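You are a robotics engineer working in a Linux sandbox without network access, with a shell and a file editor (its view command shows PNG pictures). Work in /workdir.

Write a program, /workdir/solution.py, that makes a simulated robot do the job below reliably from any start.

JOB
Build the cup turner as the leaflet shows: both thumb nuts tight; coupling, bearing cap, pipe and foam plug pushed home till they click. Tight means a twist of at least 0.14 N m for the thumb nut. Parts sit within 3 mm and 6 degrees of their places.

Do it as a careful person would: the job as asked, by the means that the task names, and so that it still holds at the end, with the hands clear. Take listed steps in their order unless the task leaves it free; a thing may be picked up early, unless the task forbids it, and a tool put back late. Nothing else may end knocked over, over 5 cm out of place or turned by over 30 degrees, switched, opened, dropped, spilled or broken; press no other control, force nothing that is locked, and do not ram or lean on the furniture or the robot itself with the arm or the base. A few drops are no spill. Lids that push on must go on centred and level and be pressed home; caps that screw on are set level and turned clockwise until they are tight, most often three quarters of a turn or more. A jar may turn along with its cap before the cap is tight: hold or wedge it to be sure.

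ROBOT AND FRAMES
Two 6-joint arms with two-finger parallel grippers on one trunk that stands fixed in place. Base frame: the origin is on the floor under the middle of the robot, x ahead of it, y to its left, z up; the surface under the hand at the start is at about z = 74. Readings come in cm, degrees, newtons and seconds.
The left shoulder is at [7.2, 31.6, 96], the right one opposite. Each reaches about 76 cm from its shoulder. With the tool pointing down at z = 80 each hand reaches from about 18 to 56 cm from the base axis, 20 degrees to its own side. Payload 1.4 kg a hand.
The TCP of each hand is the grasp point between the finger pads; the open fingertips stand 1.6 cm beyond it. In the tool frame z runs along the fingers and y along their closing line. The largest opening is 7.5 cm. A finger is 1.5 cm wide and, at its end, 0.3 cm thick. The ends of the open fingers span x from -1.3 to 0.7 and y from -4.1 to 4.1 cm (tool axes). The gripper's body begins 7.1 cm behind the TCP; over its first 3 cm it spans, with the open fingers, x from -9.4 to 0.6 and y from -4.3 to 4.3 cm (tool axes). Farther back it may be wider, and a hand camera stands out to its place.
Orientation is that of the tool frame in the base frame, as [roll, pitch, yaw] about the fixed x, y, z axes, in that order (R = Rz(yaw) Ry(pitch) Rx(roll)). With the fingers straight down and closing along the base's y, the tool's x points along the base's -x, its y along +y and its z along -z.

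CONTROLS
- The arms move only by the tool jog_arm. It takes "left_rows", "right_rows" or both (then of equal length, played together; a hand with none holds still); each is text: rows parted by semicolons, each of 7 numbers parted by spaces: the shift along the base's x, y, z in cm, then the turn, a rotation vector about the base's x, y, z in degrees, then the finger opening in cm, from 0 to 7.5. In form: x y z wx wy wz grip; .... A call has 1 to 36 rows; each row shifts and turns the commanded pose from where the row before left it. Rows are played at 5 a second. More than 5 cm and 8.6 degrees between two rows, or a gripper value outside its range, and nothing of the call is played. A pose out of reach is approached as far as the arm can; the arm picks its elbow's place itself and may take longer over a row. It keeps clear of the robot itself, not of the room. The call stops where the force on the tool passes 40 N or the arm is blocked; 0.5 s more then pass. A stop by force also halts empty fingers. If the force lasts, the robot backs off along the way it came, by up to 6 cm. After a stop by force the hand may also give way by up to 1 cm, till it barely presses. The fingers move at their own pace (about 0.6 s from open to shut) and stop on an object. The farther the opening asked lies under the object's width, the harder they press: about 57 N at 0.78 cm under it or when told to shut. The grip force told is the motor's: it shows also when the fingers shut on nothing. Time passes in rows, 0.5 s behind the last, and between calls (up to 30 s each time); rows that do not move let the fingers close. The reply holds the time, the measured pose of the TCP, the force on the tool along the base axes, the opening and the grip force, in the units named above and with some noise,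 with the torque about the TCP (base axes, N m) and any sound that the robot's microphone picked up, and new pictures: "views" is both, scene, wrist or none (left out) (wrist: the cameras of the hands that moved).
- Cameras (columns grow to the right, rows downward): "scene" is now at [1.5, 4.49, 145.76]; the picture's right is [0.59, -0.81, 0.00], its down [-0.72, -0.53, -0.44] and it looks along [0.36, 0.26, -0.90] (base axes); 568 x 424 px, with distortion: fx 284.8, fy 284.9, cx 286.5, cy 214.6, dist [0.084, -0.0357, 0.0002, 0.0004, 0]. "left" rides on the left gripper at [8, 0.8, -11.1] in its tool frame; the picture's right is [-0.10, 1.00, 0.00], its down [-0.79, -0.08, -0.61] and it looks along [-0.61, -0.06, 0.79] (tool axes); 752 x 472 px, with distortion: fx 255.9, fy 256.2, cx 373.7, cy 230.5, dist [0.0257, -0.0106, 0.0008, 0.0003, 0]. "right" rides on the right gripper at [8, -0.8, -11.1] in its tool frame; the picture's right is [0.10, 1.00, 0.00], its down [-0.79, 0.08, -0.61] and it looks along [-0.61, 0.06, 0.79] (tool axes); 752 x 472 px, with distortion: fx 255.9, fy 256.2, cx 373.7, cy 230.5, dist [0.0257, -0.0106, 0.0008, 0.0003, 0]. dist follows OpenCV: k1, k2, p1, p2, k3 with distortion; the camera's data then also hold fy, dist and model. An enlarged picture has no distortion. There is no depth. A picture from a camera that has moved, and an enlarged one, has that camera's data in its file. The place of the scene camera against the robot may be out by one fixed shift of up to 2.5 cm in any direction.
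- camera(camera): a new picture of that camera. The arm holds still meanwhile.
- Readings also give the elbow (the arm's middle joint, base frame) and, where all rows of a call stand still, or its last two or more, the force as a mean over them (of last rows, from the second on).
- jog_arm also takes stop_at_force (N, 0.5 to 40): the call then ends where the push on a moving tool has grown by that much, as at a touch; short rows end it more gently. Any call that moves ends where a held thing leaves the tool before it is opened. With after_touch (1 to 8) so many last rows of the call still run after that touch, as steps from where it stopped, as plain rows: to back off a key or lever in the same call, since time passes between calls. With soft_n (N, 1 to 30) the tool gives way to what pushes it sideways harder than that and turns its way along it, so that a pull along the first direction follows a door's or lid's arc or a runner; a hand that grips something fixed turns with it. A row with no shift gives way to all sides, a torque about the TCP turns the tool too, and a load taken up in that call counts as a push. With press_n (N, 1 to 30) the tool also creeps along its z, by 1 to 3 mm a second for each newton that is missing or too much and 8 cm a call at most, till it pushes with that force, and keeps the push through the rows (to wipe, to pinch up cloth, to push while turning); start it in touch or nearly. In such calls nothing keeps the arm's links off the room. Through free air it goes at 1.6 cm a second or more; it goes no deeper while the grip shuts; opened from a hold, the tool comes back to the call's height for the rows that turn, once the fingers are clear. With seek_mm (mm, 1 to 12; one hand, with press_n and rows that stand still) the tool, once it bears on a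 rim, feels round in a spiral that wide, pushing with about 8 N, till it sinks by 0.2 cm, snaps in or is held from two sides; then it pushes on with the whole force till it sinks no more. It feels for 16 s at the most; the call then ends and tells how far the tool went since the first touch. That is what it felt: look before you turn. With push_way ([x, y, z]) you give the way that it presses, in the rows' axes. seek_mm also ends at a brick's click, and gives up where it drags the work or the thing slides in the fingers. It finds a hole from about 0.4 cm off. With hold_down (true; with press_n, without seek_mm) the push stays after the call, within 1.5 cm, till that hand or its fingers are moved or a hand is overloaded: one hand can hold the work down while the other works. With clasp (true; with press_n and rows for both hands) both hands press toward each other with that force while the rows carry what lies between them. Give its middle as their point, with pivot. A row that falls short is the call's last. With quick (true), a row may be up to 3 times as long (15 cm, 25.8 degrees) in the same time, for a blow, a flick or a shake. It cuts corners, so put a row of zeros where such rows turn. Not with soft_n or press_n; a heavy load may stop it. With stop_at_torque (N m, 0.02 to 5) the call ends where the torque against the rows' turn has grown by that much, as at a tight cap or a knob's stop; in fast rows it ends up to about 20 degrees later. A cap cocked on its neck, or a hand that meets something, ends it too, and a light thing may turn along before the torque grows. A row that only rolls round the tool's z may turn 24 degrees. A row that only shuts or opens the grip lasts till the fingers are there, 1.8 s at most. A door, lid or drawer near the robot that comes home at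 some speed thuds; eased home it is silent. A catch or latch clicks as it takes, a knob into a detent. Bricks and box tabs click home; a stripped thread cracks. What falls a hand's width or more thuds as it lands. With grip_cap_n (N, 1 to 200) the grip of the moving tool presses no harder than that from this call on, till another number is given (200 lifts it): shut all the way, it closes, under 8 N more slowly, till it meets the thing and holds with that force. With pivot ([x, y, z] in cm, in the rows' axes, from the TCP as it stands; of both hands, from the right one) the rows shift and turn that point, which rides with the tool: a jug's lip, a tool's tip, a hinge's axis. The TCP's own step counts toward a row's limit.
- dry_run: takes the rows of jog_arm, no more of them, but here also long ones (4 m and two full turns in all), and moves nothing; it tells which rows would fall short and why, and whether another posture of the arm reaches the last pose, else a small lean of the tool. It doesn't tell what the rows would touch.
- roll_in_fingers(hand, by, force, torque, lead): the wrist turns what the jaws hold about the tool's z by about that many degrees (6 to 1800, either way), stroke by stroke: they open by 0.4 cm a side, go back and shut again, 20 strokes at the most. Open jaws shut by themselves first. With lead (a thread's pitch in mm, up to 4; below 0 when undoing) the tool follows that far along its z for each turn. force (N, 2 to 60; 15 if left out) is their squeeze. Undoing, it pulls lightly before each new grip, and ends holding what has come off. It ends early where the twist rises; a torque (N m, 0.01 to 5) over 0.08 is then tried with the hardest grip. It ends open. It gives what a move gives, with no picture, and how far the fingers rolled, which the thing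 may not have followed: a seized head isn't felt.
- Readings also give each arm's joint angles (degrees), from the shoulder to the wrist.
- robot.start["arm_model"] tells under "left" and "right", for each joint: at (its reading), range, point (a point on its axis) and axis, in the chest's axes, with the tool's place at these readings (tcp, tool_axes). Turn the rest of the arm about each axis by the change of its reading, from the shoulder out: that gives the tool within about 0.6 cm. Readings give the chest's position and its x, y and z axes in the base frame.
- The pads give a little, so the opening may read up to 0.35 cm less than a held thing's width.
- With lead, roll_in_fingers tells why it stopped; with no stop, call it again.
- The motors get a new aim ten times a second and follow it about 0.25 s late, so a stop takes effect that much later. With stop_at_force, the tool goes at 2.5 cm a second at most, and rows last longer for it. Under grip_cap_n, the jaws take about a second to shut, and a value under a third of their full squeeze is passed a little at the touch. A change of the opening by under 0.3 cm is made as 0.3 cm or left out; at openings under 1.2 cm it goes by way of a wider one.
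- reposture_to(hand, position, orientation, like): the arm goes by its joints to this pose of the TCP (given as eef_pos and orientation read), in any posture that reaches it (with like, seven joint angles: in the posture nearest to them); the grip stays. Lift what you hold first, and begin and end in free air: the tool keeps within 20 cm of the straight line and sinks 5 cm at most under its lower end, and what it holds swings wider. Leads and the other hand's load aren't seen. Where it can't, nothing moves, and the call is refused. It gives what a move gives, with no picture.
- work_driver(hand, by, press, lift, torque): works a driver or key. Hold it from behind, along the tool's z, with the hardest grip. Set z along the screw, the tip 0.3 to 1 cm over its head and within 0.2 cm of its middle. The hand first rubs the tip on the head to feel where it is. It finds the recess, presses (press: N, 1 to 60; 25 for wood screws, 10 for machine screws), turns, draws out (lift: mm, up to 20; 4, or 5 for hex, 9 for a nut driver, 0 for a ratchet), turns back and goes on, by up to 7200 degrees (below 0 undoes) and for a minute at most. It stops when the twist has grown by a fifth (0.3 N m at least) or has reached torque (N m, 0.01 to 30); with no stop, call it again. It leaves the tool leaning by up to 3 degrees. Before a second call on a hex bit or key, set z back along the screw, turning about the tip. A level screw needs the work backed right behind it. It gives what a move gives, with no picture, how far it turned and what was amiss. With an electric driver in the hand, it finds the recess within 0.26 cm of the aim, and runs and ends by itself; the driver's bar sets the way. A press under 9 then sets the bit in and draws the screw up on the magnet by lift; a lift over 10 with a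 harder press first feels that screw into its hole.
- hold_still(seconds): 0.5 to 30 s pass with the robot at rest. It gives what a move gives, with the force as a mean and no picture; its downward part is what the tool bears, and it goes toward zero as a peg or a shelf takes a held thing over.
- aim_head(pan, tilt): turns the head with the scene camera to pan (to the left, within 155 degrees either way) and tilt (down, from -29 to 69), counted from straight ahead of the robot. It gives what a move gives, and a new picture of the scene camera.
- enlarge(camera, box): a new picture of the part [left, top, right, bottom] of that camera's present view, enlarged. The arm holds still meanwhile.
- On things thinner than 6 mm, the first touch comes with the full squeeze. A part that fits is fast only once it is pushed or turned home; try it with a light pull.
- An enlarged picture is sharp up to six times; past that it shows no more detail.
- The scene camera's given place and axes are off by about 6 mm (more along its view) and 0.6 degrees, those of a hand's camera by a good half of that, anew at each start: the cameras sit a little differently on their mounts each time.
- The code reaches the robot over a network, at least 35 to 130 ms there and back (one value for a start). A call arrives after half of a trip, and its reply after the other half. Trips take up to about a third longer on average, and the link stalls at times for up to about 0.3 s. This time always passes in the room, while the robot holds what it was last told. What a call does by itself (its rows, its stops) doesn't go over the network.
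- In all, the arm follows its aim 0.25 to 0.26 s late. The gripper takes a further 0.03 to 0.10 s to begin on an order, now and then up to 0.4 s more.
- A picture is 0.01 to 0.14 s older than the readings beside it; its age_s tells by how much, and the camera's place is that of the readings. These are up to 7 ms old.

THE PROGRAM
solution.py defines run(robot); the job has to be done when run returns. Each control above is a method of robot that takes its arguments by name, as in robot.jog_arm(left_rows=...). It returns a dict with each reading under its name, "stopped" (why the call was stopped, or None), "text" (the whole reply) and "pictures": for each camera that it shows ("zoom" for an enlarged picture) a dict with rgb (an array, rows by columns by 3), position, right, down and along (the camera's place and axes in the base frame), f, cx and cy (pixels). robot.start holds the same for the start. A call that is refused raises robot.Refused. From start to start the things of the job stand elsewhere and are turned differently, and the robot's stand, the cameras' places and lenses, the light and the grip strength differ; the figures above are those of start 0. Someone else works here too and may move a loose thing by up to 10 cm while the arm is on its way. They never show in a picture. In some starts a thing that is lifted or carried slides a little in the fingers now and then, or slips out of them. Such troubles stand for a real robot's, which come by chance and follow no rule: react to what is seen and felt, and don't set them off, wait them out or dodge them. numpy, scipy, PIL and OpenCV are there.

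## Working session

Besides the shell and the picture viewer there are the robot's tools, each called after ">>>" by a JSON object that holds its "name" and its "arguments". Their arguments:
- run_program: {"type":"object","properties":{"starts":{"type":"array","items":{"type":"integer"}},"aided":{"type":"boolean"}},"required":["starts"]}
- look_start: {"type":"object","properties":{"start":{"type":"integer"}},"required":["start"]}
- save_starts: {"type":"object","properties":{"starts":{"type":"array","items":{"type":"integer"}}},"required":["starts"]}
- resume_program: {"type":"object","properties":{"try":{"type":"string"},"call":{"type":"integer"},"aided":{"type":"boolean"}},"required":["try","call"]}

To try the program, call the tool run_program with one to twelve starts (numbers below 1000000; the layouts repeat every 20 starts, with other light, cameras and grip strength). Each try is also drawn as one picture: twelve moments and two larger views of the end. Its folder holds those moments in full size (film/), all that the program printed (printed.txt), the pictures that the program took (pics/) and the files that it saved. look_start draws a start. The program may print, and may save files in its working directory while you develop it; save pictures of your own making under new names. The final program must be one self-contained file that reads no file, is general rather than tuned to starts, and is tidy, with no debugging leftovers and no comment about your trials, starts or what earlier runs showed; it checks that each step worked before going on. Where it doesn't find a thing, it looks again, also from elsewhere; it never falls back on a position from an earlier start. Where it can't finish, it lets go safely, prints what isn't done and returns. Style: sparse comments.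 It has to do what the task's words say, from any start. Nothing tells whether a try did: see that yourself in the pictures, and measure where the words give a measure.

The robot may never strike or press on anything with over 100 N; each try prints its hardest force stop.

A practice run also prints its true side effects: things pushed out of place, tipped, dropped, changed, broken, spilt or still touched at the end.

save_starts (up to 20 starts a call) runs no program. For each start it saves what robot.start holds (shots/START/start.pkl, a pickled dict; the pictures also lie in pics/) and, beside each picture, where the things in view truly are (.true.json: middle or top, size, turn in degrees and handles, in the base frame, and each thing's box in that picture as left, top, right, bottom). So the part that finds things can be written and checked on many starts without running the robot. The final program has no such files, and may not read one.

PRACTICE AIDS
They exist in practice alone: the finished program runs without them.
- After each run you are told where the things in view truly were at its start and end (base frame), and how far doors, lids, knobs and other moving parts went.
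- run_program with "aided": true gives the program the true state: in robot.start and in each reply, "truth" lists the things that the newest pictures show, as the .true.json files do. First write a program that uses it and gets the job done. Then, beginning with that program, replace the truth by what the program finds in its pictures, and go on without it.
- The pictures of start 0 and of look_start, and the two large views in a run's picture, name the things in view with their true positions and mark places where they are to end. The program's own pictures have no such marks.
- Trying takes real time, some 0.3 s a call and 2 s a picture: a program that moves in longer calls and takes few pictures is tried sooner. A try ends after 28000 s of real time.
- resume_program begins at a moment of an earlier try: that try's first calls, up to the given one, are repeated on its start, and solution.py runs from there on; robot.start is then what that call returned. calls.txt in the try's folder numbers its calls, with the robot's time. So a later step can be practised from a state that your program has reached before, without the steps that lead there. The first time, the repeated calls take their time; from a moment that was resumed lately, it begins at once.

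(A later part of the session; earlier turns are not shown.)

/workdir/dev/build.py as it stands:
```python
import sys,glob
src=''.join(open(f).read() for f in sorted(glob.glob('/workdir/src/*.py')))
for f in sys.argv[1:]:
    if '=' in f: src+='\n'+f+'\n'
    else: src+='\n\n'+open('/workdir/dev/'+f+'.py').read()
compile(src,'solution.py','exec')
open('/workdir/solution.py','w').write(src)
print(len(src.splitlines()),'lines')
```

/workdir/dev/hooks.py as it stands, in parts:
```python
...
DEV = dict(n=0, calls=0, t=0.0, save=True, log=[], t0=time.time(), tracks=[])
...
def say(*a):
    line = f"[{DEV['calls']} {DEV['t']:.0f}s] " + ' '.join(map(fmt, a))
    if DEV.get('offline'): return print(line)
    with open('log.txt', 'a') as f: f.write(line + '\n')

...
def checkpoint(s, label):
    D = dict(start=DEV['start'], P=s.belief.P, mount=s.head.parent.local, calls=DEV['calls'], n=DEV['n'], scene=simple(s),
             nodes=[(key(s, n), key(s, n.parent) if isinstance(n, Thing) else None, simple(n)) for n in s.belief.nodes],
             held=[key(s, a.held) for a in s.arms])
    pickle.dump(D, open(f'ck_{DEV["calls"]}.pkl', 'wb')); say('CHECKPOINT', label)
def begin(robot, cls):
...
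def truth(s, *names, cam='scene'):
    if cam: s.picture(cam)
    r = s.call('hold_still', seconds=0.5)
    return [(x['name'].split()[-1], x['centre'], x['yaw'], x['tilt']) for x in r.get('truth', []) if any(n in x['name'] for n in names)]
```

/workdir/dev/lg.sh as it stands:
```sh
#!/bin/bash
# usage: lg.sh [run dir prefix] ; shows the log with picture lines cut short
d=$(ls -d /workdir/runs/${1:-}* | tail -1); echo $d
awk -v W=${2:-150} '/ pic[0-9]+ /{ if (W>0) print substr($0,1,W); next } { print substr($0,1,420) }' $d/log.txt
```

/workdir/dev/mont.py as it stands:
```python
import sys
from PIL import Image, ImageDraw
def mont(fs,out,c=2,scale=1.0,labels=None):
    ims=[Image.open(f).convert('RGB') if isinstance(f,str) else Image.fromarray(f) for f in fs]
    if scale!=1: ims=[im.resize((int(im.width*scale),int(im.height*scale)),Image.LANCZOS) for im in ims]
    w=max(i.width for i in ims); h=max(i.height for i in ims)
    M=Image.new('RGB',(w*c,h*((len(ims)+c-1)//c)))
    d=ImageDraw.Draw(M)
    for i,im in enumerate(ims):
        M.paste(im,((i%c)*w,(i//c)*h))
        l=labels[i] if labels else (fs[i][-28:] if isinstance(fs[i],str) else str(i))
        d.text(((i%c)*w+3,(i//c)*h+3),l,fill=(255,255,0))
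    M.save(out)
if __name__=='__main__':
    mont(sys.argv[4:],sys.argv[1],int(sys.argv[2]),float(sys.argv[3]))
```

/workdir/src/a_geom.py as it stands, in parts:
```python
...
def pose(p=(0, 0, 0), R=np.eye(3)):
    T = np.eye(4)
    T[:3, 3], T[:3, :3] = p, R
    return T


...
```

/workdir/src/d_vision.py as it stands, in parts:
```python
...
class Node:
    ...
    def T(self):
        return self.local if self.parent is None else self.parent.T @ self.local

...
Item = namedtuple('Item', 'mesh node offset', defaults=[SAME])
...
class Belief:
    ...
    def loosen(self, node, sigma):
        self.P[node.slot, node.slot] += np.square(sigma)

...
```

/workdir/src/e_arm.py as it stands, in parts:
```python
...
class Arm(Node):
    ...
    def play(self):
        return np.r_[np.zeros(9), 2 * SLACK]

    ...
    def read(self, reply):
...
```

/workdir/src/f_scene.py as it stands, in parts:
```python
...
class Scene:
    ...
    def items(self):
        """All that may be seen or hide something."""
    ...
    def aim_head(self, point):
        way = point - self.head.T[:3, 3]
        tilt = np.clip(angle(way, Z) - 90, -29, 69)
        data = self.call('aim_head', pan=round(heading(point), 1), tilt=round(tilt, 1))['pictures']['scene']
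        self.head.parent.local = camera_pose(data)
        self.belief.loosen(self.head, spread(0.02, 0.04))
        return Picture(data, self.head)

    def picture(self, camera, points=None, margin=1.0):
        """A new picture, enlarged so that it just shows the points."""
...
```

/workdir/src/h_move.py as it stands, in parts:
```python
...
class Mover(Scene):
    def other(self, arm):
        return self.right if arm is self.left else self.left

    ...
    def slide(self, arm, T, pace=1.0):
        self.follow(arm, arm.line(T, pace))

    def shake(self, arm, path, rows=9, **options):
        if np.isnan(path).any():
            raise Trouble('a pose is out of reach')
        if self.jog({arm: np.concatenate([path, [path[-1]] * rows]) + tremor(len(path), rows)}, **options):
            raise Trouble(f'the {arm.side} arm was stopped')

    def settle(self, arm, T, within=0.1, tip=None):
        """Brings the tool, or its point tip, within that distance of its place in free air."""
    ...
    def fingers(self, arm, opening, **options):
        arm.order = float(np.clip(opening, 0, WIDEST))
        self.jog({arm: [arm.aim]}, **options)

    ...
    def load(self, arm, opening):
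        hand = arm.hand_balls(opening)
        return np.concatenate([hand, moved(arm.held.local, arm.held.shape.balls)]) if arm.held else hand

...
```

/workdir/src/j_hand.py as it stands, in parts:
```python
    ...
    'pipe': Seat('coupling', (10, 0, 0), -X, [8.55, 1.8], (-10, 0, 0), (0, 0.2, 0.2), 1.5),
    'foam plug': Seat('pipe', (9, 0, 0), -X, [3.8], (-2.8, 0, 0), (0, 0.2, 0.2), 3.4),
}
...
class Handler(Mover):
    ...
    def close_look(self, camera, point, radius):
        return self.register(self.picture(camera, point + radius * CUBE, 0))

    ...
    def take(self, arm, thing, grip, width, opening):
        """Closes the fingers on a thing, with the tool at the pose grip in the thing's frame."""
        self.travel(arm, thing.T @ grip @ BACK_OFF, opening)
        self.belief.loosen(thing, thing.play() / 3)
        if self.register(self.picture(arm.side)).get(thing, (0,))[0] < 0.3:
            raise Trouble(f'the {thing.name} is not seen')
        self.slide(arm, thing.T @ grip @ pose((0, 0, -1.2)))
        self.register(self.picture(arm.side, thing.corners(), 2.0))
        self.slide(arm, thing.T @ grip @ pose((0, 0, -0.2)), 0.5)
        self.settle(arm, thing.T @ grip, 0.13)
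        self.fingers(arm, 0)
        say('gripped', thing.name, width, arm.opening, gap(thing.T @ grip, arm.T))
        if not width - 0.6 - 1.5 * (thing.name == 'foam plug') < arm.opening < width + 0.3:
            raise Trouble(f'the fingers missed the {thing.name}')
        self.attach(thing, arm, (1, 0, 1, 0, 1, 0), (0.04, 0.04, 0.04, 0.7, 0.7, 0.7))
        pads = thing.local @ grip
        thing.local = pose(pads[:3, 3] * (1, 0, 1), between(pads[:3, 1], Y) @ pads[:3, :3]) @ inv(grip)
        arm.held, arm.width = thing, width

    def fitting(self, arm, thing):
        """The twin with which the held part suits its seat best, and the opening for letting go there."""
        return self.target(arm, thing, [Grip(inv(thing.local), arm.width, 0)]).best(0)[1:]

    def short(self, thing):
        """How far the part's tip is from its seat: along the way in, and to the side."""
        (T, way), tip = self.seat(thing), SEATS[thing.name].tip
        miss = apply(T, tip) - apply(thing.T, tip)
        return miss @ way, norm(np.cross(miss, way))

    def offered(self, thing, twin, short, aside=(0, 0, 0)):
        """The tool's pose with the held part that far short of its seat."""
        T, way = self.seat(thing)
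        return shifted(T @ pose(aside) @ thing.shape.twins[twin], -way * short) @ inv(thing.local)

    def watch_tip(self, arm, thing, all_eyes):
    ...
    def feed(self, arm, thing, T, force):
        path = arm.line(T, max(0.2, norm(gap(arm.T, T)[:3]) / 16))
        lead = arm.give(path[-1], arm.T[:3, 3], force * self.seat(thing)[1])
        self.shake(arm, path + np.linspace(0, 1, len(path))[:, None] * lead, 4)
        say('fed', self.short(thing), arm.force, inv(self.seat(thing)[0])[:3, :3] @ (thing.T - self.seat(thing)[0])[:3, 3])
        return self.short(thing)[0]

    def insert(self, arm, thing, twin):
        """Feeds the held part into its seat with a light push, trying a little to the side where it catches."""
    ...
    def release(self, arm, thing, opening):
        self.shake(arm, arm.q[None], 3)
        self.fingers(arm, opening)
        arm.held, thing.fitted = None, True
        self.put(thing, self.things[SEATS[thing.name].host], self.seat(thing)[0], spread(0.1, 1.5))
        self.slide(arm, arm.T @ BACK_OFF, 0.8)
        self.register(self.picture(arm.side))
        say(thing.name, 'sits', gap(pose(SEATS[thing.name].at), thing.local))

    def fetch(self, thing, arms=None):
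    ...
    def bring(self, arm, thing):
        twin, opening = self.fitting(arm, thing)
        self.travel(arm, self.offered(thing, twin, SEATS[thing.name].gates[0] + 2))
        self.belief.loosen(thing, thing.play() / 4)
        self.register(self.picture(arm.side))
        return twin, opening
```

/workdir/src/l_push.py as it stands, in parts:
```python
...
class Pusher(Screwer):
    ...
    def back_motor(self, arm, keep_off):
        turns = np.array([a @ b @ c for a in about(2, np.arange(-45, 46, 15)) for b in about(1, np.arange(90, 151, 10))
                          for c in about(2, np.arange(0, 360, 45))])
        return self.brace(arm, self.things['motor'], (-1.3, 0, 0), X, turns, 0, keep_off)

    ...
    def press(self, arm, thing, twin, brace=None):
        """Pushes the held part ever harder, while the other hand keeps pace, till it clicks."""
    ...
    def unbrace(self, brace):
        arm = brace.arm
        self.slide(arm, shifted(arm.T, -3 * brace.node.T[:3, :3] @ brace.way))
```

```bash
cd /workdir; dev/lg.sh 027 130
```

```text
/workdir/runs/027_start0
[364 0s] resumed [-0.   -0.03  0.07 -0.03 -0.   -0.  ]
[364 0s] resumed [ 0.04 -0.03  0.04 -0.01  0.01  0.03]
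[364 0s] pipe plan (9.46) ([ 1.5  -0.   -0.87] [ 0.02  0.5  -0.87] [ 0.42  0.49 -0.76] (2.09 12 4.34) (6.77 14 3.04))
[367 778s]   pic57 right x1.0 0.5s base:0.58/33(0.11) MB:0.71/18(0.09) PB:0.65/129(0.16) MU:0.48/16(0.09) PU:0.36/19(0.10) tray:0.
[369 781s]   pic58 right x1.4 0.4s base:0.63/40(0.08) MB:0.75/27(0.12) PB:0.55/176(0.07) MU:0.59/15(0.09) PU:0.32/22(0.08) tray:0.
[373 788s] gripped pipe 2.14 1.98 [ 0.01  0.17 -0.03  0.11 -0.12  0.13]
[376 793s]   pic59 right x1.0 2.0s base:0.46/119(0.06) MU:0.56/10(0.08) PU:0.54/33(0.05) tray:0.53/70(0.03) motor:0.49/15(0.07) ba
[376 793s] brace 7.05 [ 0.65 -0.67 -0.36] [ 0.26 -0.24  0.93] [ 4.62  2.06  4.89 10.47 11.14 -3.63]
[378 800s]   pic60 left x1.0 1.2s base:0.70/104(0.32) MB:0.88/75(0.30) PB:0.67/81(0.47) MU:0.72/70(0.27) PU:0.64/117(0.30) motor:0
[379 804s] CHECKPOINT pipe ready
[382 806s]   pic61 right x1.0 1.7s base:0.52/130(0.03) PB:0.59/39(0.04) MU:0.63/10(0.06) PU:0.44/35(0.04) tray:0.60/89(0.02) motor
[383 806s]   pic62 left x2.4 2.4s base:0.48/120(0.20) PB:0.68/146(0.09) PU:0.58/288(0.19) bush:0.49/240(0.16) pipe:0.59/98(0.05) f
[384 806s]   pic63 scene x5.9 1.3s pipe:0.78/17(0.13) base:0.59/144(0.27) MU:0.70/73(0.25) PU:0.66/147(0.27) motor:0.56/68(0.28) b
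[387 820s] try 0 [0. 0. 0.] (8.79 0.05)
[388 823s] fed (6.63 0.80) [ 0.3 -0.9 -0.8] [6.63 0.05 0.62]
[389 828s] fed (1.84 0.60) [ 1.3  2.7 -0.1] [1.84 0.06 0.42]
[391 829s]   pic64 right x1.0 1.4s base:0.38/163(0.26) MU:0.61/11(0.31) PU:0.60/67(0.25) tray:0.69/135(0.20) motor:0.35/19(0.28) b
[395 840s] try 0 [0. 0. 0.] (2.01 0.14)
[396 843s] fed (0.86 0.56) [ 0.5  0.  -1.6] [ 0.85 -0.15  0.25]
[399 845s] press 3 (0.44 0.28) [-0.6 -4.8 -0.9] [ 0.5  2.1 -0.4] [-0.09  0.29  0.05  0.87  0.29  0.4 ] [ 0.   -0.13  0.   -0.87  0.71  0.16] ((base (32.40 30.10 75.00) -90.00 0) (upright (32.30 41.30 81.40) -90.00 3) (upright (32.40 30.60 80.30) -89.00 0) (coupling (32.30 37.90 83.50) -5.00 90) (pipe (32.50 27.70 83.60) 1.00 90))
[401 848s] press 3 (0.19 0.22) [-0.8 -4.4 -0.2] [1.5 0.7 1.3] [-0.04  0.11  0.1   0.49  0.52  0.26] [ 0.06  0.08 -0.05 -0.07 -0.12  0.36] ((base (32.40 30.10 75.00) -90.00 0) (upright (32.30 41.50 81.40) -90.00 1) (upright (32.40 30.60 80.30) -89.00 0) (coupling (32.40 38.10 83.60) -10.00 90) (pipe (32.50 28.00 83.60) 0.00 89))
[403 851s] press 5 (0.04 0.26) [-2.3 -9.3  0.5] [-0.8  5.7 -1.2] [-0.04  0.03  0.16  0.4   0.49  0.35] [ 0.11  0.11 -0.03 -0.5   0.23  0.47] ((base (32.40 30.10 75.00) -90.00 0) (upright (32.30 41.50 81.40) -90.00 1) (upright (32.40 30.60 80.30) -89.00 0) (coupling (32.40 38.20 83.60) 2.00 90) (pipe (32.50 28.10 83.70) -1.00 89))
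[405 853s] press 7 (-0.14 0.43) [ 0.8 -4.8 -0.6] [-0.3  7.1 -0.9] [-0.06  0.05  0.3   0.61  0.45  0.21] [ 0.08  0.12 -0.06 -0.57  0.41  0.5 ] ((base (32.40 30.10 75.00) -90.00 0) (upright (32.40 41.60 81.30) -90.00 0) (upright (32.40 30.60 80.30) -89.00 0) (coupling (32.40 38.30 83.60) -12.00 90) (pipe (32.50 28.20 83.70) -1.00 89))
[407 856s] press 9 (-0.25 0.49) [ 0.  -8.8  1.1] [-0.2  8.5 -1.2] [-0.08 -0.    0.39  0.42  0.38  0.1 ] [ 0.02  0.03 -0.12 -0.51  0.49  0.4 ] ((base (32.40 30.10 75.00) -90.00 0) (upright (32.40 41.60 81.30) -90.00 0) (upright (32.40 30.60 80.30) -89.00 0) (coupling (32.40 38.30 83.60) -20.00 89) (pipe (32.50 28.20 83.80) -1.00 89))
[409 858s] press 11 (-0.34 0.50) [ -1.5 -16.5  -0.1] [ 0.8 10.6 -2. ] [-0.11 -0.03  0.43  0.3   0.43  0.04] [-0.   -0.   -0.14 -0.7   0.62  0.44] ((base (32.40 30.10 75.00) -90.00 0) (upright (32.40 41.70 81.30) -90.00 0) (upright (32.40 30.60 80.30) -89.00 0) (coupling (32.40 38.30 83.60) -14.00 89) (pipe (32.50 28.20 83.80) -2.00 89))
[410 860s]     jog_arm heard: snap
[411 861s] press 13 (-0.51 0.59) [ -1.1 -14.8   1.5] [ 0.5 14.5  0.7] [-0.17  0.04  0.51  0.28  0.51  0.08] [-0.03 -0.01 -0.16 -1.08  1.01  0.44] ((base (32.40 30.10 75.00) -90.00 0) (upright (32.40 41.60 81.30) -90.00 0) (upright (32.40 30.60 80.30) -89.00 0) (coupling (32.40 38.30 83.60) -34.00 89) (pipe (32.50 28.30 83.80) -2.00 89))
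[412 863s]     jog_arm stopped in row 4 (right hand): the arm was blocked; the commanded pose is now the measured one
[414 866s] True
[419 871s]   pic65 right x1.0 2.3s base:0.51/126(0.13) MB:0.76/11(0.18) MU:0.53/18(0.15) PU:0.65/79(0.13) tray:0.45/117(0.11) moto
[419 871s] pipe sits [ 0.08  0.09  0.37  0.22 -0.86  0.37]
[421 875s] ((base (32.40 30.10 75.00) -90.00 0) (upright (32.30 41.60 81.30) -90.00 0) (upright (32.40 30.60 80.40) -89.00 0) (bush (32.40 30.60 83.60) -180.00 90) (coupling (32.30 38.20 83.60) 9.00 90) (pipe (32.40 28.20 83.50) 1.00 90))
[421 875s] CHECKPOINT pipe in
[421 875s] foam plug plan (7.07) ([ 0.08 -0.   -0.29] [ 0.    0.25 -0.97] [ 0.47  0.26 -0.84] (0.76 12 7.50) (6.30 14 6.70))
[424 883s]   pic66 right x1.0 0.3s base:0.51/52(0.33) MB:0.76/10(0.47) PB:0.74/306(0.17) PU:0.74/17(0.33) tray:0.58/89(0.29) pipe:
[426 884s]   pic67 right x2.3 0.2s base:0.57/62(0.22) PB:0.64/68(0.09) tray:0.64/132(0.19) foam:0.56/208(0.14) R:0.51/260
[432 898s] gripped foam plug 5.80 2.46 [-0.09  0.13  0.09  0.14  0.1   0.22]
[432 898s] Traceback (most recent call last):
  File "solution.py", line 1691, in run
    main(robot)
    ~~~~^^^^^^^
  File "solution.py", line 1709, in main
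    arm = s.fetch(p, [R]); twin, opening = s.bring(arm, p)
  File "solution.py", line 1407, in fetch
    self.take(arm, thing, thing.shape.twins[twin] @ grip.T, grip.width, opening)
    ~~~~~~~~~^^^^^^^^^^^^^^^^^^^^^^^^^^^^^^^^^^^^^^^^^^^^^^^^^^^^^^^^^^^^^^^^^^^
  File "solution.py", line 1327, in take
    raise Trouble(f'the fingers missed the {thing.name}')
<run_path>.Trouble: the fingers missed the foam plug
```

View /workdir/runs/027_start0/film.png

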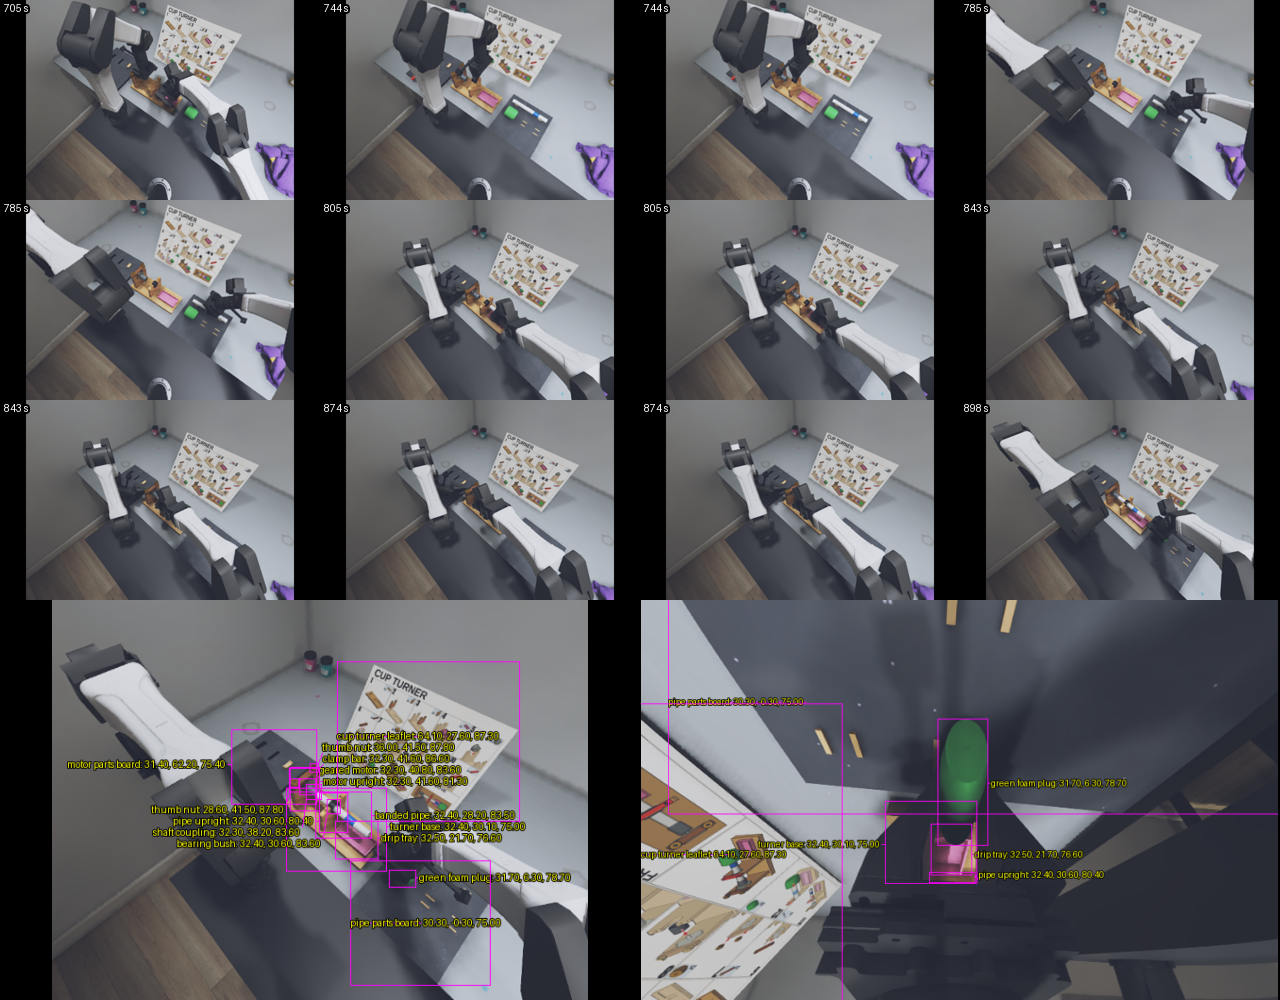

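```bash
cd /workdir; python - <<'E'
p='src/j_hand.py'; s=open(p).read()
s=s.replace("        self.fingers(arm, 0)\n        say('gripped'","        self.fingers(arm, 0, grip_cap_n=8 if thing.name == 'foam plug' else 200)\n        say('gripped'")
open(p,'w').write(s)
E
cat > dev/t3.py <<'E'
def main(robot):
    s = begin(robot, Pusher); T = s.things
    L, R = s.arms
    for name, keys in (('foam plug', ('foam', 'banded', 'upright', 'base')),):
        p = T[name]
        arm = s.fetch(p, [R]); twin, opening = s.bring(arm, p)
        brace = s.back_motor(s.other(arm), ())
        checkpoint(s, name + ' ready')
        s.aim_head(T['bush'].T[:3, 3])
        s.insert(arm, p, twin)
        s.picture('scene')
        DEV['spy'] = lambda: truth(s, *keys, cam=None)
        say(s.press(arm, p, twin, brace))
        s.unbrace(brace)
        s.release(arm, p, opening)
        say(truth(s, *keys, 'bush'))
        checkpoint(s, name + ' in')
E
python dev/build.py hooks t3 "RESUME=('027_start0',421)"
```

```text
1722 lines
```

>>> {"name": "resume_program", "arguments": {"try": "027_start0", "call": 421, "aided": true}}

```text
start 0: the program ran to its end; ended at 950 s after 39 calls; force stops 0; side effects: ct motor is still touched; ct foam is still touched; picture: runs/028_start0/film.png
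truly, at the start (base frame, cm): turner base middle [32.5, 30.0, 75.0], turned -90.0 degrees; motor upright middle [37.2, 70.3, 81.0], turned -89.0 degrees; pipe upright middle [37.4, 63.3, 80.0], turned -89.0 degrees; drip tray middle [19.7, 11.2, 76.7], turned 67.0 degrees; geared motor middle [37.6, 55.2, 79.0], turned 97.0 degrees; clamp bar middle [45.1, 72.1, 76.4], turned -4.0 degrees; bearing bush middle [31.6, -8.9, 77.6], turned -95.0 degrees; thumb nut middle [31.1, 59.6, 76.4], turned 131.0 degrees; thumb nut middle [29.8, 47.2, 74.6], turned 6.0 degrees; shaft coupling middle [31.8, -1.8, 77.1], turned 89.0 degrees; bearing cap middle [19.9, 66.8, 76.4], turned 180.0 degrees; banded pipe middle [39.8, -0.5, 76.8], turned -95.0 degrees; green foam plug middle [31.9, 6.4, 78.6], turned -91.0 degrees; motor parts board middle [31.4, 62.2, 75.4], turned -89.0 degrees; pipe parts board middle [30.3, -0.3, 75.0], turned -91.0 degrees; purple t-shirt middle [35.1, -39.0, 76.8], its own corners (two of the hem, then the upper outer ends) [[33.3, -45.3, 74.2], [42.0, -42.4, 74.2], [44.7, -39.4, 74.1], [26.9, -43.4, 74.1]], the middle of its top edge [37.2, -29.0, 74.2], 20% lying open
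truly, at the end (base frame, cm): turner base middle [32.3, 29.6, 75.0], turned -90.0 degrees; motor upright middle [32.3, 40.7, 81.4], turned -90.0 degrees; pipe upright middle [32.1, 30.1, 80.5], turned -90.0 degrees; drip tray middle [32.3, 21.1, 76.6], turned -90.0 degrees; geared motor middle [32.3, 39.8, 83.6], turned 90.0 degrees; clamp bar middle [32.2, 40.5, 86.6], turned -90.0 degrees; bearing bush middle [32.0, 30.1, 84.1], turned -177.0 degrees; thumb nut middle [36.0, 40.3, 87.9], turned 115.0 degrees; thumb nut middle [28.6, 40.4, 87.9], turned -99.0 degrees; shaft coupling middle [32.3, 37.2, 83.6], turned -58.0 degrees; banded pipe middle [31.8, 27.3, 84.3], turned -11.0 degrees; green foam plug middle [34.2, 21.7, 81.8], turned 86.0 degrees; motor parts board middle [31.4, 62.2, 75.4], turned -89.0 degrees; pipe parts board middle [30.3, -0.3, 75.0], turned -91.0 degrees; cup turner leaflet middle [64.1, 27.6, 87.3], turned -89.0 degrees
ne 1716, in main
    say(s.press(arm, p, twin, brace))
        ~~~~~~~^^^^^^^^^^^^^^^^^^^^^
  File "solution.py", line 1565, in press
    stopped = self.bear(plans(force))
  File "solution.py", line 1546, in bear
    raise Trouble('a pose is out of reach')
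<run_path>.Trouble: a pose is out of reach

done 206s real, cpu 12
```

```bash
cd /workdir; dev/lg.sh 028 160
```

```text
/workdir/runs/028_start0
[421 0s] resumed [-0.03  0.01 -0.05  0.08  0.02 -0.05]
[421 0s] resumed [-0.01  0.05 -0.01 -0.05 -0.   -0.01]
[421 0s] foam plug plan (7.07) ([ 0.08 -0.   -0.29] [ 0.    0.25 -0.97] [ 0.47  0.26 -0.84] (0.76 12 7.50) (6.30 14 6.70))
[424 884s]   pic66 right x1.0 0.4s base:0.53/55(0.33) MB:0.79/10(0.46) PB:0.76/300(0.17) PU:0.74/18(0.32) tray:0.59/89(0.29) pipe:0.42/36(0.28) foam:0.59/79(0.2
[426 886s]   pic67 right x2.3 0.3s base:0.54/64(0.23) PB:0.74/63(0.10) tray:0.65/121(0.19) foam:0.67/209(0.14) R:0.55/268
[432 900s] gripped foam plug 5.80 4.90 [ 0.1   0.17  0.03  0.23 -0.3  -0.08]
[435 904s]   pic68 right x1.0 1.4s base:0.40/66(0.06) PB:0.73/119(0.08) tray:0.48/20(0.05) bush:0.51/18(0.04) pipe:0.62/27(0.04) foam:0.14/82(0.00) R:0.53/91
[435 904s] brace 7.05 [ 0.65 -0.67 -0.36] [ 0.25 -0.25  0.93] [ 4.6   2.08  4.91 10.42 11.18 -3.62]
[437 910s]   pic69 left x1.0 1.9s base:0.65/106(0.15) MB:0.87/75(0.15) MU:0.69/69(0.14) PU:0.63/119(0.15) motor:0.54/55(0.12) bar:0.60/93(0.12) n1:0.45/55(0.13)
[438 914s] CHECKPOINT foam plug ready
[441 917s]   pic70 right x1.0 1.3s base:0.48/81(0.18) PB:0.70/115(0.15) tray:0.35/21(0.16) pipe:0.55/24(0.17) R:0.53/84 foam:0.12/86(0.04)
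[442 917s]   pic71 left x3.4 2.8s base:0.61/65(0.04) PB:0.68/172(0.07) PU:0.43/194(0.03) bush:0.42/237(0.03) n2:0.45/36(0.04) pipe:0.54/170(0.05) foam:0.13/229(
[446 932s] try 0 [0. 0. 0.] (4.17 0.06)
[447 934s] fed (3.56 0.31) [ 0.5 -2.5  0.6] [ 3.56  0.24 -0.13]
[450 937s] press 3 (3.66 0.29) [ 0.3 -3.2  0.9] [-0.7  3.7 -0.1] [ 0.24 -0.22 -0.12 -0.28 -0.13 -0.49] [-0.03  0.2  -0.12 -0.56  0.38  0.76] ((base (32.40 30.10 75.00) -90.00 0) (upright (32.30 41.60 81.30) -90.00 0) (upright (32.40 30.60 80.30) -89.00 0) (pipe (32.50 28.30 83.50) 1.00 90) (plug (33.10 15.50 82.60) 2.00 90))
[452 939s] press 5 (3.59 0.24) [ 2.4  1.2 -0.6] [-0.1  5.2 -1.2] [ 0.2  -0.05 -0.12  0.02 -0.1  -0.4 ] [-0.01  0.17 -0.06 -0.68  0.21  0.45] ((base (32.40 30.10 75.00) -90.00 0) (upright (32.30 41.60 81.40) -90.00 0) (upright (32.40 30.60 80.30) -89.00 0) (pipe (32.50 28.30 83.50) 2.00 90) (plug (33.10 15.50 82.60) 2.00 90))
[454 942s] press 7 (3.32 0.25) [ -0.6 -10.8  -0.7] [ 0.3  8.2 -1. ] [ 0.22  0.16  0.05  0.52 -0.15 -0.52] [-0.07 -0.05 -0.11 -1.11  0.64  0.36] ((base (32.40 30.10 75.00) -90.00 0) (upright (32.30 41.60 81.40) -90.00 0) (upright (32.40 30.60 80.30) -89.00 0) (pipe (32.60 28.20 83.50) 1.00 90) (plug (33.10 15.50 82.80) 4.00 91))
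[456 945s] press 9 (2.17 0.38) [-0.6 -7.7 -1.3] [-0.7  7.6 -1.9] [ 0.08  1.01  0.28  2.31 -0.04  0.24] [-0.12 -0.28 -0.11 -1.44  0.99  0.04] ((base (32.40 30.10 75.00) -90.00 0) (upright (32.30 41.40 81.40) -90.00 2) (upright (32.40 30.60 80.30) -89.00 0) (pipe (32.50 28.00 83.50) 1.00 90) (plug (33.20 15.30 82.60) 20.00 98))
[458 947s] press 9 (1.40 0.35) [ -1.2 -12.1  -1.7] [-0.9  7.1 -1.2] [ 0.11  0.65  0.27  1.69 -0.12  0.16] [-0.11 -0.29 -0.12 -1.64  1.12  0.09] ((base (32.40 30.10 75.00) -90.00 0) (upright (32.40 41.40 81.40) -90.00 2) (upright (32.40 30.60 80.30) -89.00 0) (pipe (32.50 27.90 83.60) 1.00 90) (plug (33.60 15.50 82.10) 40.00 109))
[460 950s] press 9 (-3.25 2.20) [ 1.5  0.7 -0.9] [ 0.1  6.  -0.8] [-0.23  4.47  1.78 10.52 -0.87  2.1 ] [-0.22 -0.95  0.04 -2.83  1.59 -0.61] ((base (32.30 29.60 75.00) -90.00 0) (upright (32.30 40.70 81.40) -90.00 3) (upright (32.10 30.10 80.50) -90.00 1) (pipe (31.80 27.30 84.30) -11.00 86) (plug (34.20 21.70 81.80) 86.00 149))
[460 950s] Traceback (most recent call last):
  File "solution.py", line 1691, in run
    main(robot)
    ~~~~^^^^^^^
  File "solution.py", line 1716, in main
    say(s.press(arm, p, twin, brace))
        ~~~~~~~^^^^^^^^^^^^^^^^^^^^^
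  File "solution.py", line 1565, in press
    stopped = self.bear(plans(force))
  File "solution.py", line 1546, in bear
    raise Trouble('a pose is out of reach')
<run_path>.Trouble: a pose is out of reach
```

```bash
cd /workdir; python dev/mont.py /tmp/m.png 2 1 runs/028_start0/v067.jpg runs/028_start0/v068.jpg runs/028_start0/v070.jpg runs/028_start0/v071.jpg
```

```text
(no output)
```

View /tmp/m.png

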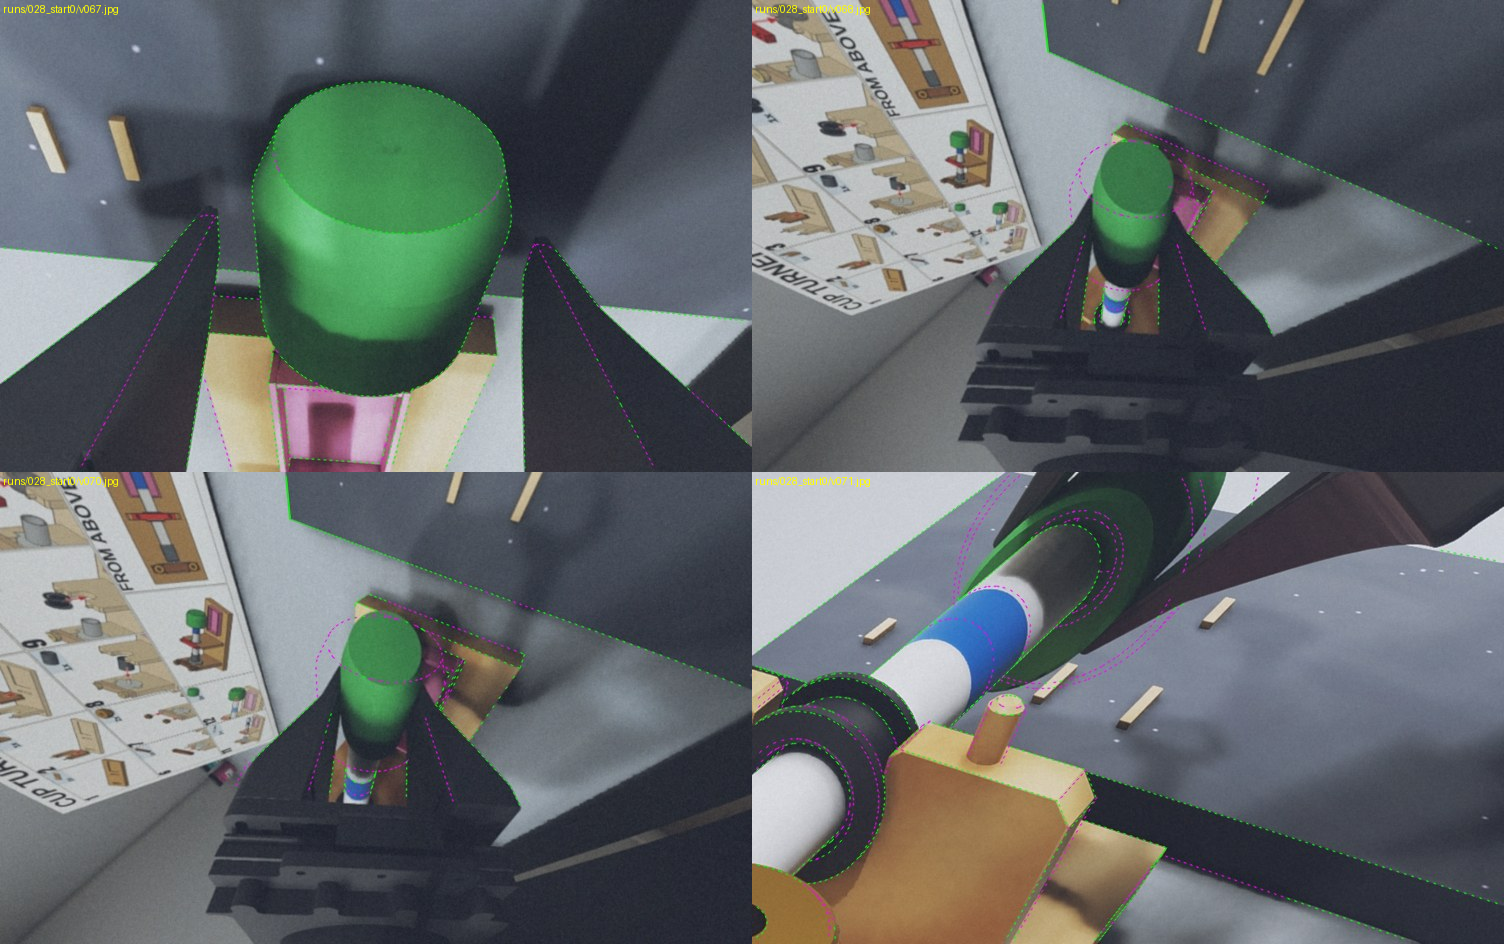

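```bash
cd /workdir; python - <<'E'
import pickle
for run in ('027_start0','028_start0'):
    L=pickle.load(open(f'runs/{run}/log.pkl','rb'))
    for i,(n,k,r) in enumerate(L):
        if 't' in r and r['t']>880: print(i,n,{a:b for a,b in k.items() if 'rows' not in a and a!='views'},r['t'],r['right_gripper_width'],r['right_grasp_force'], r['right_eef_pos'])
E
```

```text
58 jog_arm {} 882.6 7.5 0.0 [31.72, 6.28, 83.98]
60 jog_arm {} 884.3 7.5 0.0 [31.76, 6.79, 80.97]
62 jog_arm {} 885.8 7.5 0.2 [31.56, 7.04, 79.54]
63 jog_arm {} 888.4 7.5 0.1 [31.57, 7.23, 79.29]
64 jog_arm {} 891.0 7.5 0.1 [31.52, 6.98, 79.23]
65 jog_arm {} 893.5 7.5 0.0 [31.83, 7.14, 79.52]
66 jog_arm {} 896.1 7.5 0.0 [31.64, 7.09, 79.46]
67 jog_arm {} 897.8 2.46 55.3 [31.56, 7.18, 79.46]
0 jog_arm {} 881.2 3.08 0.0 [29.56, 26.01, 88.74]
1 jog_arm {} 884.3 7.5 0.0 [31.76, 6.33, 84.17]
3 jog_arm {} 886.2 7.5 0.0 [31.66, 6.65, 80.75]
5 jog_arm {} 887.8 7.5 0.1 [31.69, 7.04, 79.73]
6 jog_arm {} 890.4 7.5 0.1 [31.56, 6.86, 79.11]
7 jog_arm {} 893.0 7.5 0.1 [31.56, 7.15, 79.28]
8 jog_arm {} 895.5 7.5 0.0 [31.73, 7.17, 79.5]
9 jog_arm {} 898.1 7.5 0.0 [31.71, 7.14, 79.41]
10 jog_arm {'grip_cap_n': 8} 900.4 4.9 2.6 [31.76, 7.24, 79.42]
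11 jog_arm {} 902.2 3.67 5.9 [31.7, 7.19, 83.21]
12 jog_arm {} 904.2 3.67 6.2 [32.03, 14.38, 84.6]
14 jog_arm {} 910.5 3.66 5.7 [32.0, 14.39, 84.56]
16 jog_arm {} 914.3 3.66 6.3 [31.99, 14.37, 84.54]
17 aim_head {'pan': np.float64(44.0), 'tilt': np.float64(58.1)} 915.4 3.66 6.2 [31.98, 14.37, 84.53]
18 jog_arm {} 917.0 3.66 6.4 [32.02, 16.07, 83.87]
21 jog_arm {} 923.9 3.66 5.7 [32.14, 16.17, 84.13]
22 jog_arm {} 926.5 3.66 6.0 [32.2, 16.11, 83.91]
23 jog_arm {} 929.0 3.66 6.3 [32.2, 16.15, 83.82]
24 jog_arm {} 931.6 3.66 6.5 [32.16, 16.18, 83.95]
25 jog_arm {} 934.0 3.66 5.8 [32.38, 16.79, 83.88]
27 jog_arm {} 935.6 3.66 6.1 [32.38, 16.69, 83.9]
28 hold_still {'seconds': 0.5} 936.7 3.66 6.3 [32.38, 16.69, 83.91]
29 jog_arm {} 938.2 3.66 6.0 [32.34, 16.76, 83.9]
30 hold_still {'seconds': 0.5} 939.3 3.66 5.5 [32.33, 16.75, 83.87]
31 jog_arm {} 941.0 3.66 6.7 [32.36, 17.02, 84.07]
32 hold_still {'seconds': 0.5} 942.1 3.66 6.0 [32.36, 17.04, 84.1]
33 jog_arm {} 943.6 3.66 6.0 [32.21, 18.17, 84.34]
34 hold_still {'seconds': 0.5} 944.7 3.66 6.0 [32.21, 18.18, 84.36]
35 jog_arm {} 946.3 3.7 7.7 [32.23, 18.94, 84.35]
36 hold_still {'seconds': 0.5} 947.3 3.67 6.1 [32.24, 19.05, 84.39]
37 jog_arm {} 948.9 3.66 6.6 [31.84, 23.6, 86.0]
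38 hold_still {'seconds': 0.5} 950.0 3.66 5.8 [31.83, 23.59, 85.97]
```

```bash
cd /workdir; python - <<'E'
p='src/j_hand.py'; s=open(p).read()
s=s.replace("        self.fingers(arm, 0, grip_cap_n=8 if thing.name == 'foam plug' else 200)\n        say('gripped'","        soft = thing.name == 'foam plug'\n        self.fingers(arm, (width - 0.45) * soft, grip_cap_n=200)\n        say('gripped'")
s=s.replace("width - 0.6 - 1.5 * (thing.name == 'foam plug') <","width - 0.7 <")
s=s.replace("        arm.held, arm.width = thing, width\n","""        arm.held, arm.width = thing, width
        if soft:
            squash = np.diag([1, arm.opening / width, 1])
            thing.item = Item(thing.shape.mesh, thing, pose(R=grip[:3, :3] @ squash @ grip[:3, :3].T))
""")
s=s.replace("        arm.held, thing.fitted = None, True\n","        arm.held, thing.fitted, thing.item = None, True, Item(thing.shape.mesh, thing)\n")
s=s.replace("(-2.8, 0, 0), (0, 0.2, 0.2), 3.4)","(-2.8, 0, 0), (0, 0.2, 0.2), 0.5)")
open(p,'w').write(s)
E
cat > dev/t3.py <<'E'
def main(robot):
    s = begin(robot, Pusher); T = s.things
    L, R = s.arms
    keys = ('foam', 'banded')
    p = T['foam plug']
    arm = s.fetch(p, [R]); say(p.T[:3, 3], truth(s, *keys, cam='right'), arm.opening, DEV['last']['right_grasp_force'])
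    twin, opening = s.bring(arm, p)
    brace = s.back_motor(s.other(arm), ())
    say(p.T[:3, 3], truth(s, *keys, cam='right'))
    checkpoint(s, 'foam ready')
    s.aim_head(T['bush'].T[:3, 3])
    s.slide(arm, s.offered(p, twin, 4.3), 0.6)
    s.watch_tip(arm, p, True)
    s.settle(arm, s.offered(p, twin, 4.1), 0.08)
    say(p.T[:3, 3], truth(s, *keys, cam='right'))
    for d in (3.4, 2.8, 2.2, 1.6, 1.0, 0.4, -0.2):
        s.feed(arm, p, s.offered(p, twin, d), 0.5)
        say(d, p.T[:3, 3], truth(s, *keys, cam='right'))
        s.belief.loosen(p, p.play() / 2)
        s.close_look('right', p.T[:3, 3], 5)
        if s.short(p)[0] > d + 1.5: break
    s.picture('left')
    s.shake(arm, arm.q[None], 3)
    s.fingers(arm, 7.5)
    say(truth(s, *keys, cam='right'))
    checkpoint(s, 'foam let go')
E
python dev/build.py hooks t3 "RESUME=('027_start0',421)"
```

```text
1735 lines
```

>>> {"name": "resume_program", "arguments": {"try": "027_start0", "call": 421, "aided": true}}

```text
start 0: the program ran to its end; ended at 954 s after 51 calls; force stops 0; side effects: ct motor is still touched; picture: runs/029_start0/film.png
truly, at the start (base frame, cm): turner base middle [32.5, 30.0, 75.0], turned -90.0 degrees; motor upright middle [37.2, 70.3, 81.0], turned -89.0 degrees; pipe upright middle [37.4, 63.3, 80.0], turned -89.0 degrees; drip tray middle [19.7, 11.2, 76.7], turned 67.0 degrees; geared motor middle [37.6, 55.2, 79.0], turned 97.0 degrees; clamp bar middle [45.1, 72.1, 76.4], turned -4.0 degrees; bearing bush middle [31.6, -8.9, 77.6], turned -95.0 degrees; thumb nut middle [31.1, 59.6, 76.4], turned 131.0 degrees; thumb nut middle [29.8, 47.2, 74.6], turned 6.0 degrees; shaft coupling middle [31.8, -1.8, 77.1], turned 89.0 degrees;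 bearing cap middle [19.9, 66.8, 76.4], turned 180.0 degrees; banded pipe middle [39.8, -0.5, 76.8], turned -95.0 degrees; green foam plug middle [31.9, 6.4, 78.6], turned -91.0 degrees; motor parts board middle [31.4, 62.2, 75.4], turned -89.0 degrees; pipe parts board middle [30.3, -0.3, 75.0], turned -91.0 degrees; purple t-shirt middle [35.1, -39.0, 76.8], its own corners (two of the hem, then the upper outer ends) [[33.3, -45.3, 74.2], [42.0, -42.4, 74.2], [44.7, -39.4, 74.1], [26.9, -43.4, 74.1]], the middle of its top edge [37.2, -29.0, 74.2], 20% lying open
truly, at the end (base frame, cm): turner base middle [32.4, 30.1, 75.0], turned -90.0 degrees; motor upright middle [32.4, 41.6, 81.3], turned -90.0 degrees; pipe upright middle [32.4, 30.6, 80.3], turned -90.0 degrees; drip tray middle [32.5, 21.7, 76.6], turned -90.0 degrees; geared motor middle [32.4, 40.8, 83.6], turned 93.0 degrees; clamp bar middle [32.3, 41.6, 86.6], turned -90.0 degrees; bearing bush middle [32.4, 30.5, 83.6], turned -179.0 degrees; thumb nut middle [36.1, 41.6, 87.8], turned 115.0 degrees; thumb nut middle [28.7, 41.5, 87.8], turned -98.0 degrees; shaft coupling middle [32.4, 38.2, 83.6], turned 17.0 degrees; banded pipe middle [32.5, 28.2, 83.5], turned 1.0 degrees; green foam plug middle [33.6, 17.5, 80.8], turned 74.0 degrees; motor parts board middle [31.4, 62.2, 75.4], turned -89.0 degrees; pipe parts board middle [30.3, -0.3, 75.0], turned -91.0 degrees; cup turner leaflet middle [64.1, 27.6, 87.3], turned -89.0 degrees
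line 1364, in feed
    self.shake(arm, path + np.linspace(0, 1, len(path))[:, None] * lead, 4)
    ~~~~~~~~~~^^^^^^^^^^^^^^^^^^^^^^^^^^^^^^^^^^^^^^^^^^^^^^^^^^^^^^^^^^^^^
  File "solution.py", line 1104, in shake
    raise Trouble('a pose is out of reach')
<run_path>.Trouble: a pose is out of reach

done 118s real, cpu 20
```

```bash
cd /workdir; dev/lg.sh 029 200
```

```text
/workdir/runs/029_start0
[421 0s] resumed [-0.03  0.01 -0.05  0.08  0.02 -0.05]
[421 0s] resumed [-0.01  0.05 -0.01 -0.05 -0.   -0.01]
[421 0s] foam plug plan (7.07) ([ 0.08 -0.   -0.29] [ 0.    0.25 -0.97] [ 0.47  0.26 -0.84] (0.76 12 7.50) (6.30 14 6.70))
[424 884s]   pic66 right x1.0 0.4s base:0.53/54(0.35) MB:0.76/10(0.48) PB:0.76/310(0.18) PU:0.73/17(0.34) tray:0.59/89(0.30) pipe:0.44/37(0.29) foam:0.58/79(0.22) R:0.46/174
[426 886s]   pic67 right x2.3 0.3s base:0.55/63(0.22) PB:0.76/65(0.11) tray:0.66/128(0.18) foam:0.66/210(0.15) R:0.57/262
[430 894s] gripped foam plug 5.80 5.32 [ 0.01  0.04 -0.07  0.05 -0.13 -0.14]
[433 897s] [31.13  6.38 82.21] ((pipe (32.40 28.20 83.50) 1.00 90) (plug (31.80 6.30 82.20) 12.00 90)) 5.33 2.10
[435 899s]   pic68 right x1.0 0.5s base:0.41/66(0.05) PB:0.71/122(0.08) PU:0.58/21(0.04) tray:0.48/28(0.04) bush:0.44/12(0.03) pipe:0.59/24(0.03) foam:0.62/96(0.24) R:0.52/127
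[435 899s] brace 7.06 [ 0.65 -0.67 -0.36] [ 0.25 -0.25  0.93] [ 4.6   2.08  4.91 10.42 11.18 -3.62]
[437 904s]   pic69 left x1.0 1.9s base:0.65/107(0.13) MB:0.86/76(0.12) MU:0.71/64(0.11) PU:0.65/118(0.13) motor:0.60/54(0.11) bar:0.59/94(0.12) n1:0.42/55(0.14) n2:0.43/72(0.12) bush:0.35/72(0.13) pip
[440 909s] [32.03 13.52 82.95] ((pipe (32.40 28.20 83.50) 1.00 90) (plug (32.80 13.60 83.00) 4.00 91))
[440 909s] CHECKPOINT foam ready
[443 913s]   pic70 right x1.0 0.8s base:0.42/115(0.34) PB:0.62/79(0.19) MU:0.50/12(0.39) PU:0.52/49(0.33) tray:0.48/28(0.28) motor:0.40/23(0.36) bar:0.46/21(0.34) n1:0.38/13(0.35) bush:0.41/45(0.30) R
[444 913s]   pic71 left x3.4 2.6s base:0.65/66(0.11) PB:0.65/212(0.11) PU:0.49/199(0.11) bush:0.42/241(0.08) foam:0.38/251(0.08) n2:0.65/34(0.26) pipe:0.66/174(0.25)
[448 923s] [31.74 15.45 83.27] ((pipe (32.50 28.10 83.50) 1.00 90) (plug (32.40 15.40 83.40) 9.00 93))
[449 925s] fed (3.62 0.06) [ 0.6 -2.4 -0.4] [ 3.62 -0.03  0.08]
[451 926s] 3.40 [31.75 15.89 83.37] ((pipe (32.50 28.20 83.50) 1.00 90) (plug (32.60 15.60 83.30) 5.00 92))
[452 926s]   pic72 right x1.4 0.8s base:0.52/153(0.08) MB:0.40/10(0.10) PB:0.70/61(0.08) MU:0.61/12(0.06) PU:0.59/46(0.08) tray:0.40/69(0.08) motor:0.47/14(0.05) coup:0.60/18(0.05) bush:0.32/71(0.07) 
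[453 930s] fed (3.23 0.06) [ 0.5  1.4 -0.3] [ 3.23 -0.06  0.07]
[455 931s] 2.80 [31.73 16.28 83.36] ((pipe (32.40 28.20 83.50) 0.00 90) (plug (32.60 15.70 83.20) 16.00 96))
[456 931s]   pic73 right x1.4 0.7s base:0.53/159(0.05) PB:0.61/57(0.06) PU:0.59/41(0.05) tray:0.36/70(0.05) motor:0.39/12(0.05) bush:0.37/76(0.04) pipe:0.53/24(0.05) R:0.50/187 foam:0.60/136(0.62)
[457 936s] fed (2.56 0.08) [-1.  -3.1 -0.4] [ 2.56 -0.    0.13]
[459 937s] 2.20 [31.79 16.95 83.42] ((pipe (32.30 28.20 83.60) -1.00 90) (plug (33.10 16.00 82.70) 44.00 109))
[460 937s]   pic74 right x1.4 1.6s base:0.56/156(0.09) PB:0.48/47(0.06) PU:0.64/33(0.08) tray:0.44/71(0.08) bush:0.39/59(0.06) pipe:0.45/41(0.08) R:0.58/189 foam:0.15/137(0.00)
[461 941s] fed (1.96 0.15) [-2.1 -7.2 -0.5] [ 1.96 -0.06 -0.1 ]
[463 942s] 1.60 [31.72 17.6  83.22] ((pipe (32.30 28.20 83.50) 0.00 90) (plug (33.50 16.50 81.90) 63.00 123))
[464 942s]   pic75 right x1.4 1.5s base:0.49/163(0.03) PB:0.57/32(0.01) PU:0.63/30(0.04) tray:0.37/117(0.03) bush:0.34/68(0.05) pipe:0.53/34(0.04) R:0.58/192 foam:0.13/130(0.00)
[465 946s] fed (0.99 0.16) [ 0.5  2.4 -0.1] [0.99 0.16 0.03]
[467 948s] 1.00 [31.94 18.56 83.33] ((pipe (32.50 28.20 83.60) 1.00 90) (plug (33.80 17.10 80.90) 68.00 145))
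[468 948s]   pic76 right x1.4 2.6s R:0.56/193 PU:0.59/34(0.04) tray:0.36/145(0.03) bush:0.34/87(0.06) base:0.53/178(0.04) pipe:0.48/48(0.38) foam:0.20/135(0.00)
[469 953s] fed (-0.03 0.33) [1.  5.4 0.5] [-0.03 -0.03  0.28]
[471 954s] 0.40 [31.67 19.82 84.07] ((pipe (32.50 28.20 83.50) 1.00 90) (plug (33.60 17.50 80.80) 74.00 145))
[472 954s]   pic77 right x1.4 1.9s base:0.52/174(0.17) PU:0.62/49(0.16) tray:0.31/186(0.14) motor:0.35/17(0.29) coup:0.34/20(0.28) bush:0.33/91(0.15) pipe:0.63/21(0.19) R:0.56/193 foam:0.26/119(0.00)
[472 954s] Traceback (most recent call last):
  File "solution.py", line 1695, in run
    main(robot)
    ~~~~^^^^^^^
  File "solution.py", line 1724, in main
    s.feed(arm, p, s.offered(p, twin, d), 0.5)
    ~~~~~~^^^^^^^^^^^^^^^^^^^^^^^^^^^^^^^^^^^^
  File "solution.py", line 1364, in feed
    self.shake(arm, path + np.linspace(0, 1, len(path))[:, None] * lead, 4)
    ~~~~~~~~~~^^^^^^^^^^^^^^^^^^^^^^^^^^^^^^^^^^^^^^^^^^^^^^^^^^^^^^^^^^^^^
  File "solution.py", line 1104, in shake
    raise Trouble('a pose is out of reach')
<run_path>.Trouble: a pose is out of reach
```

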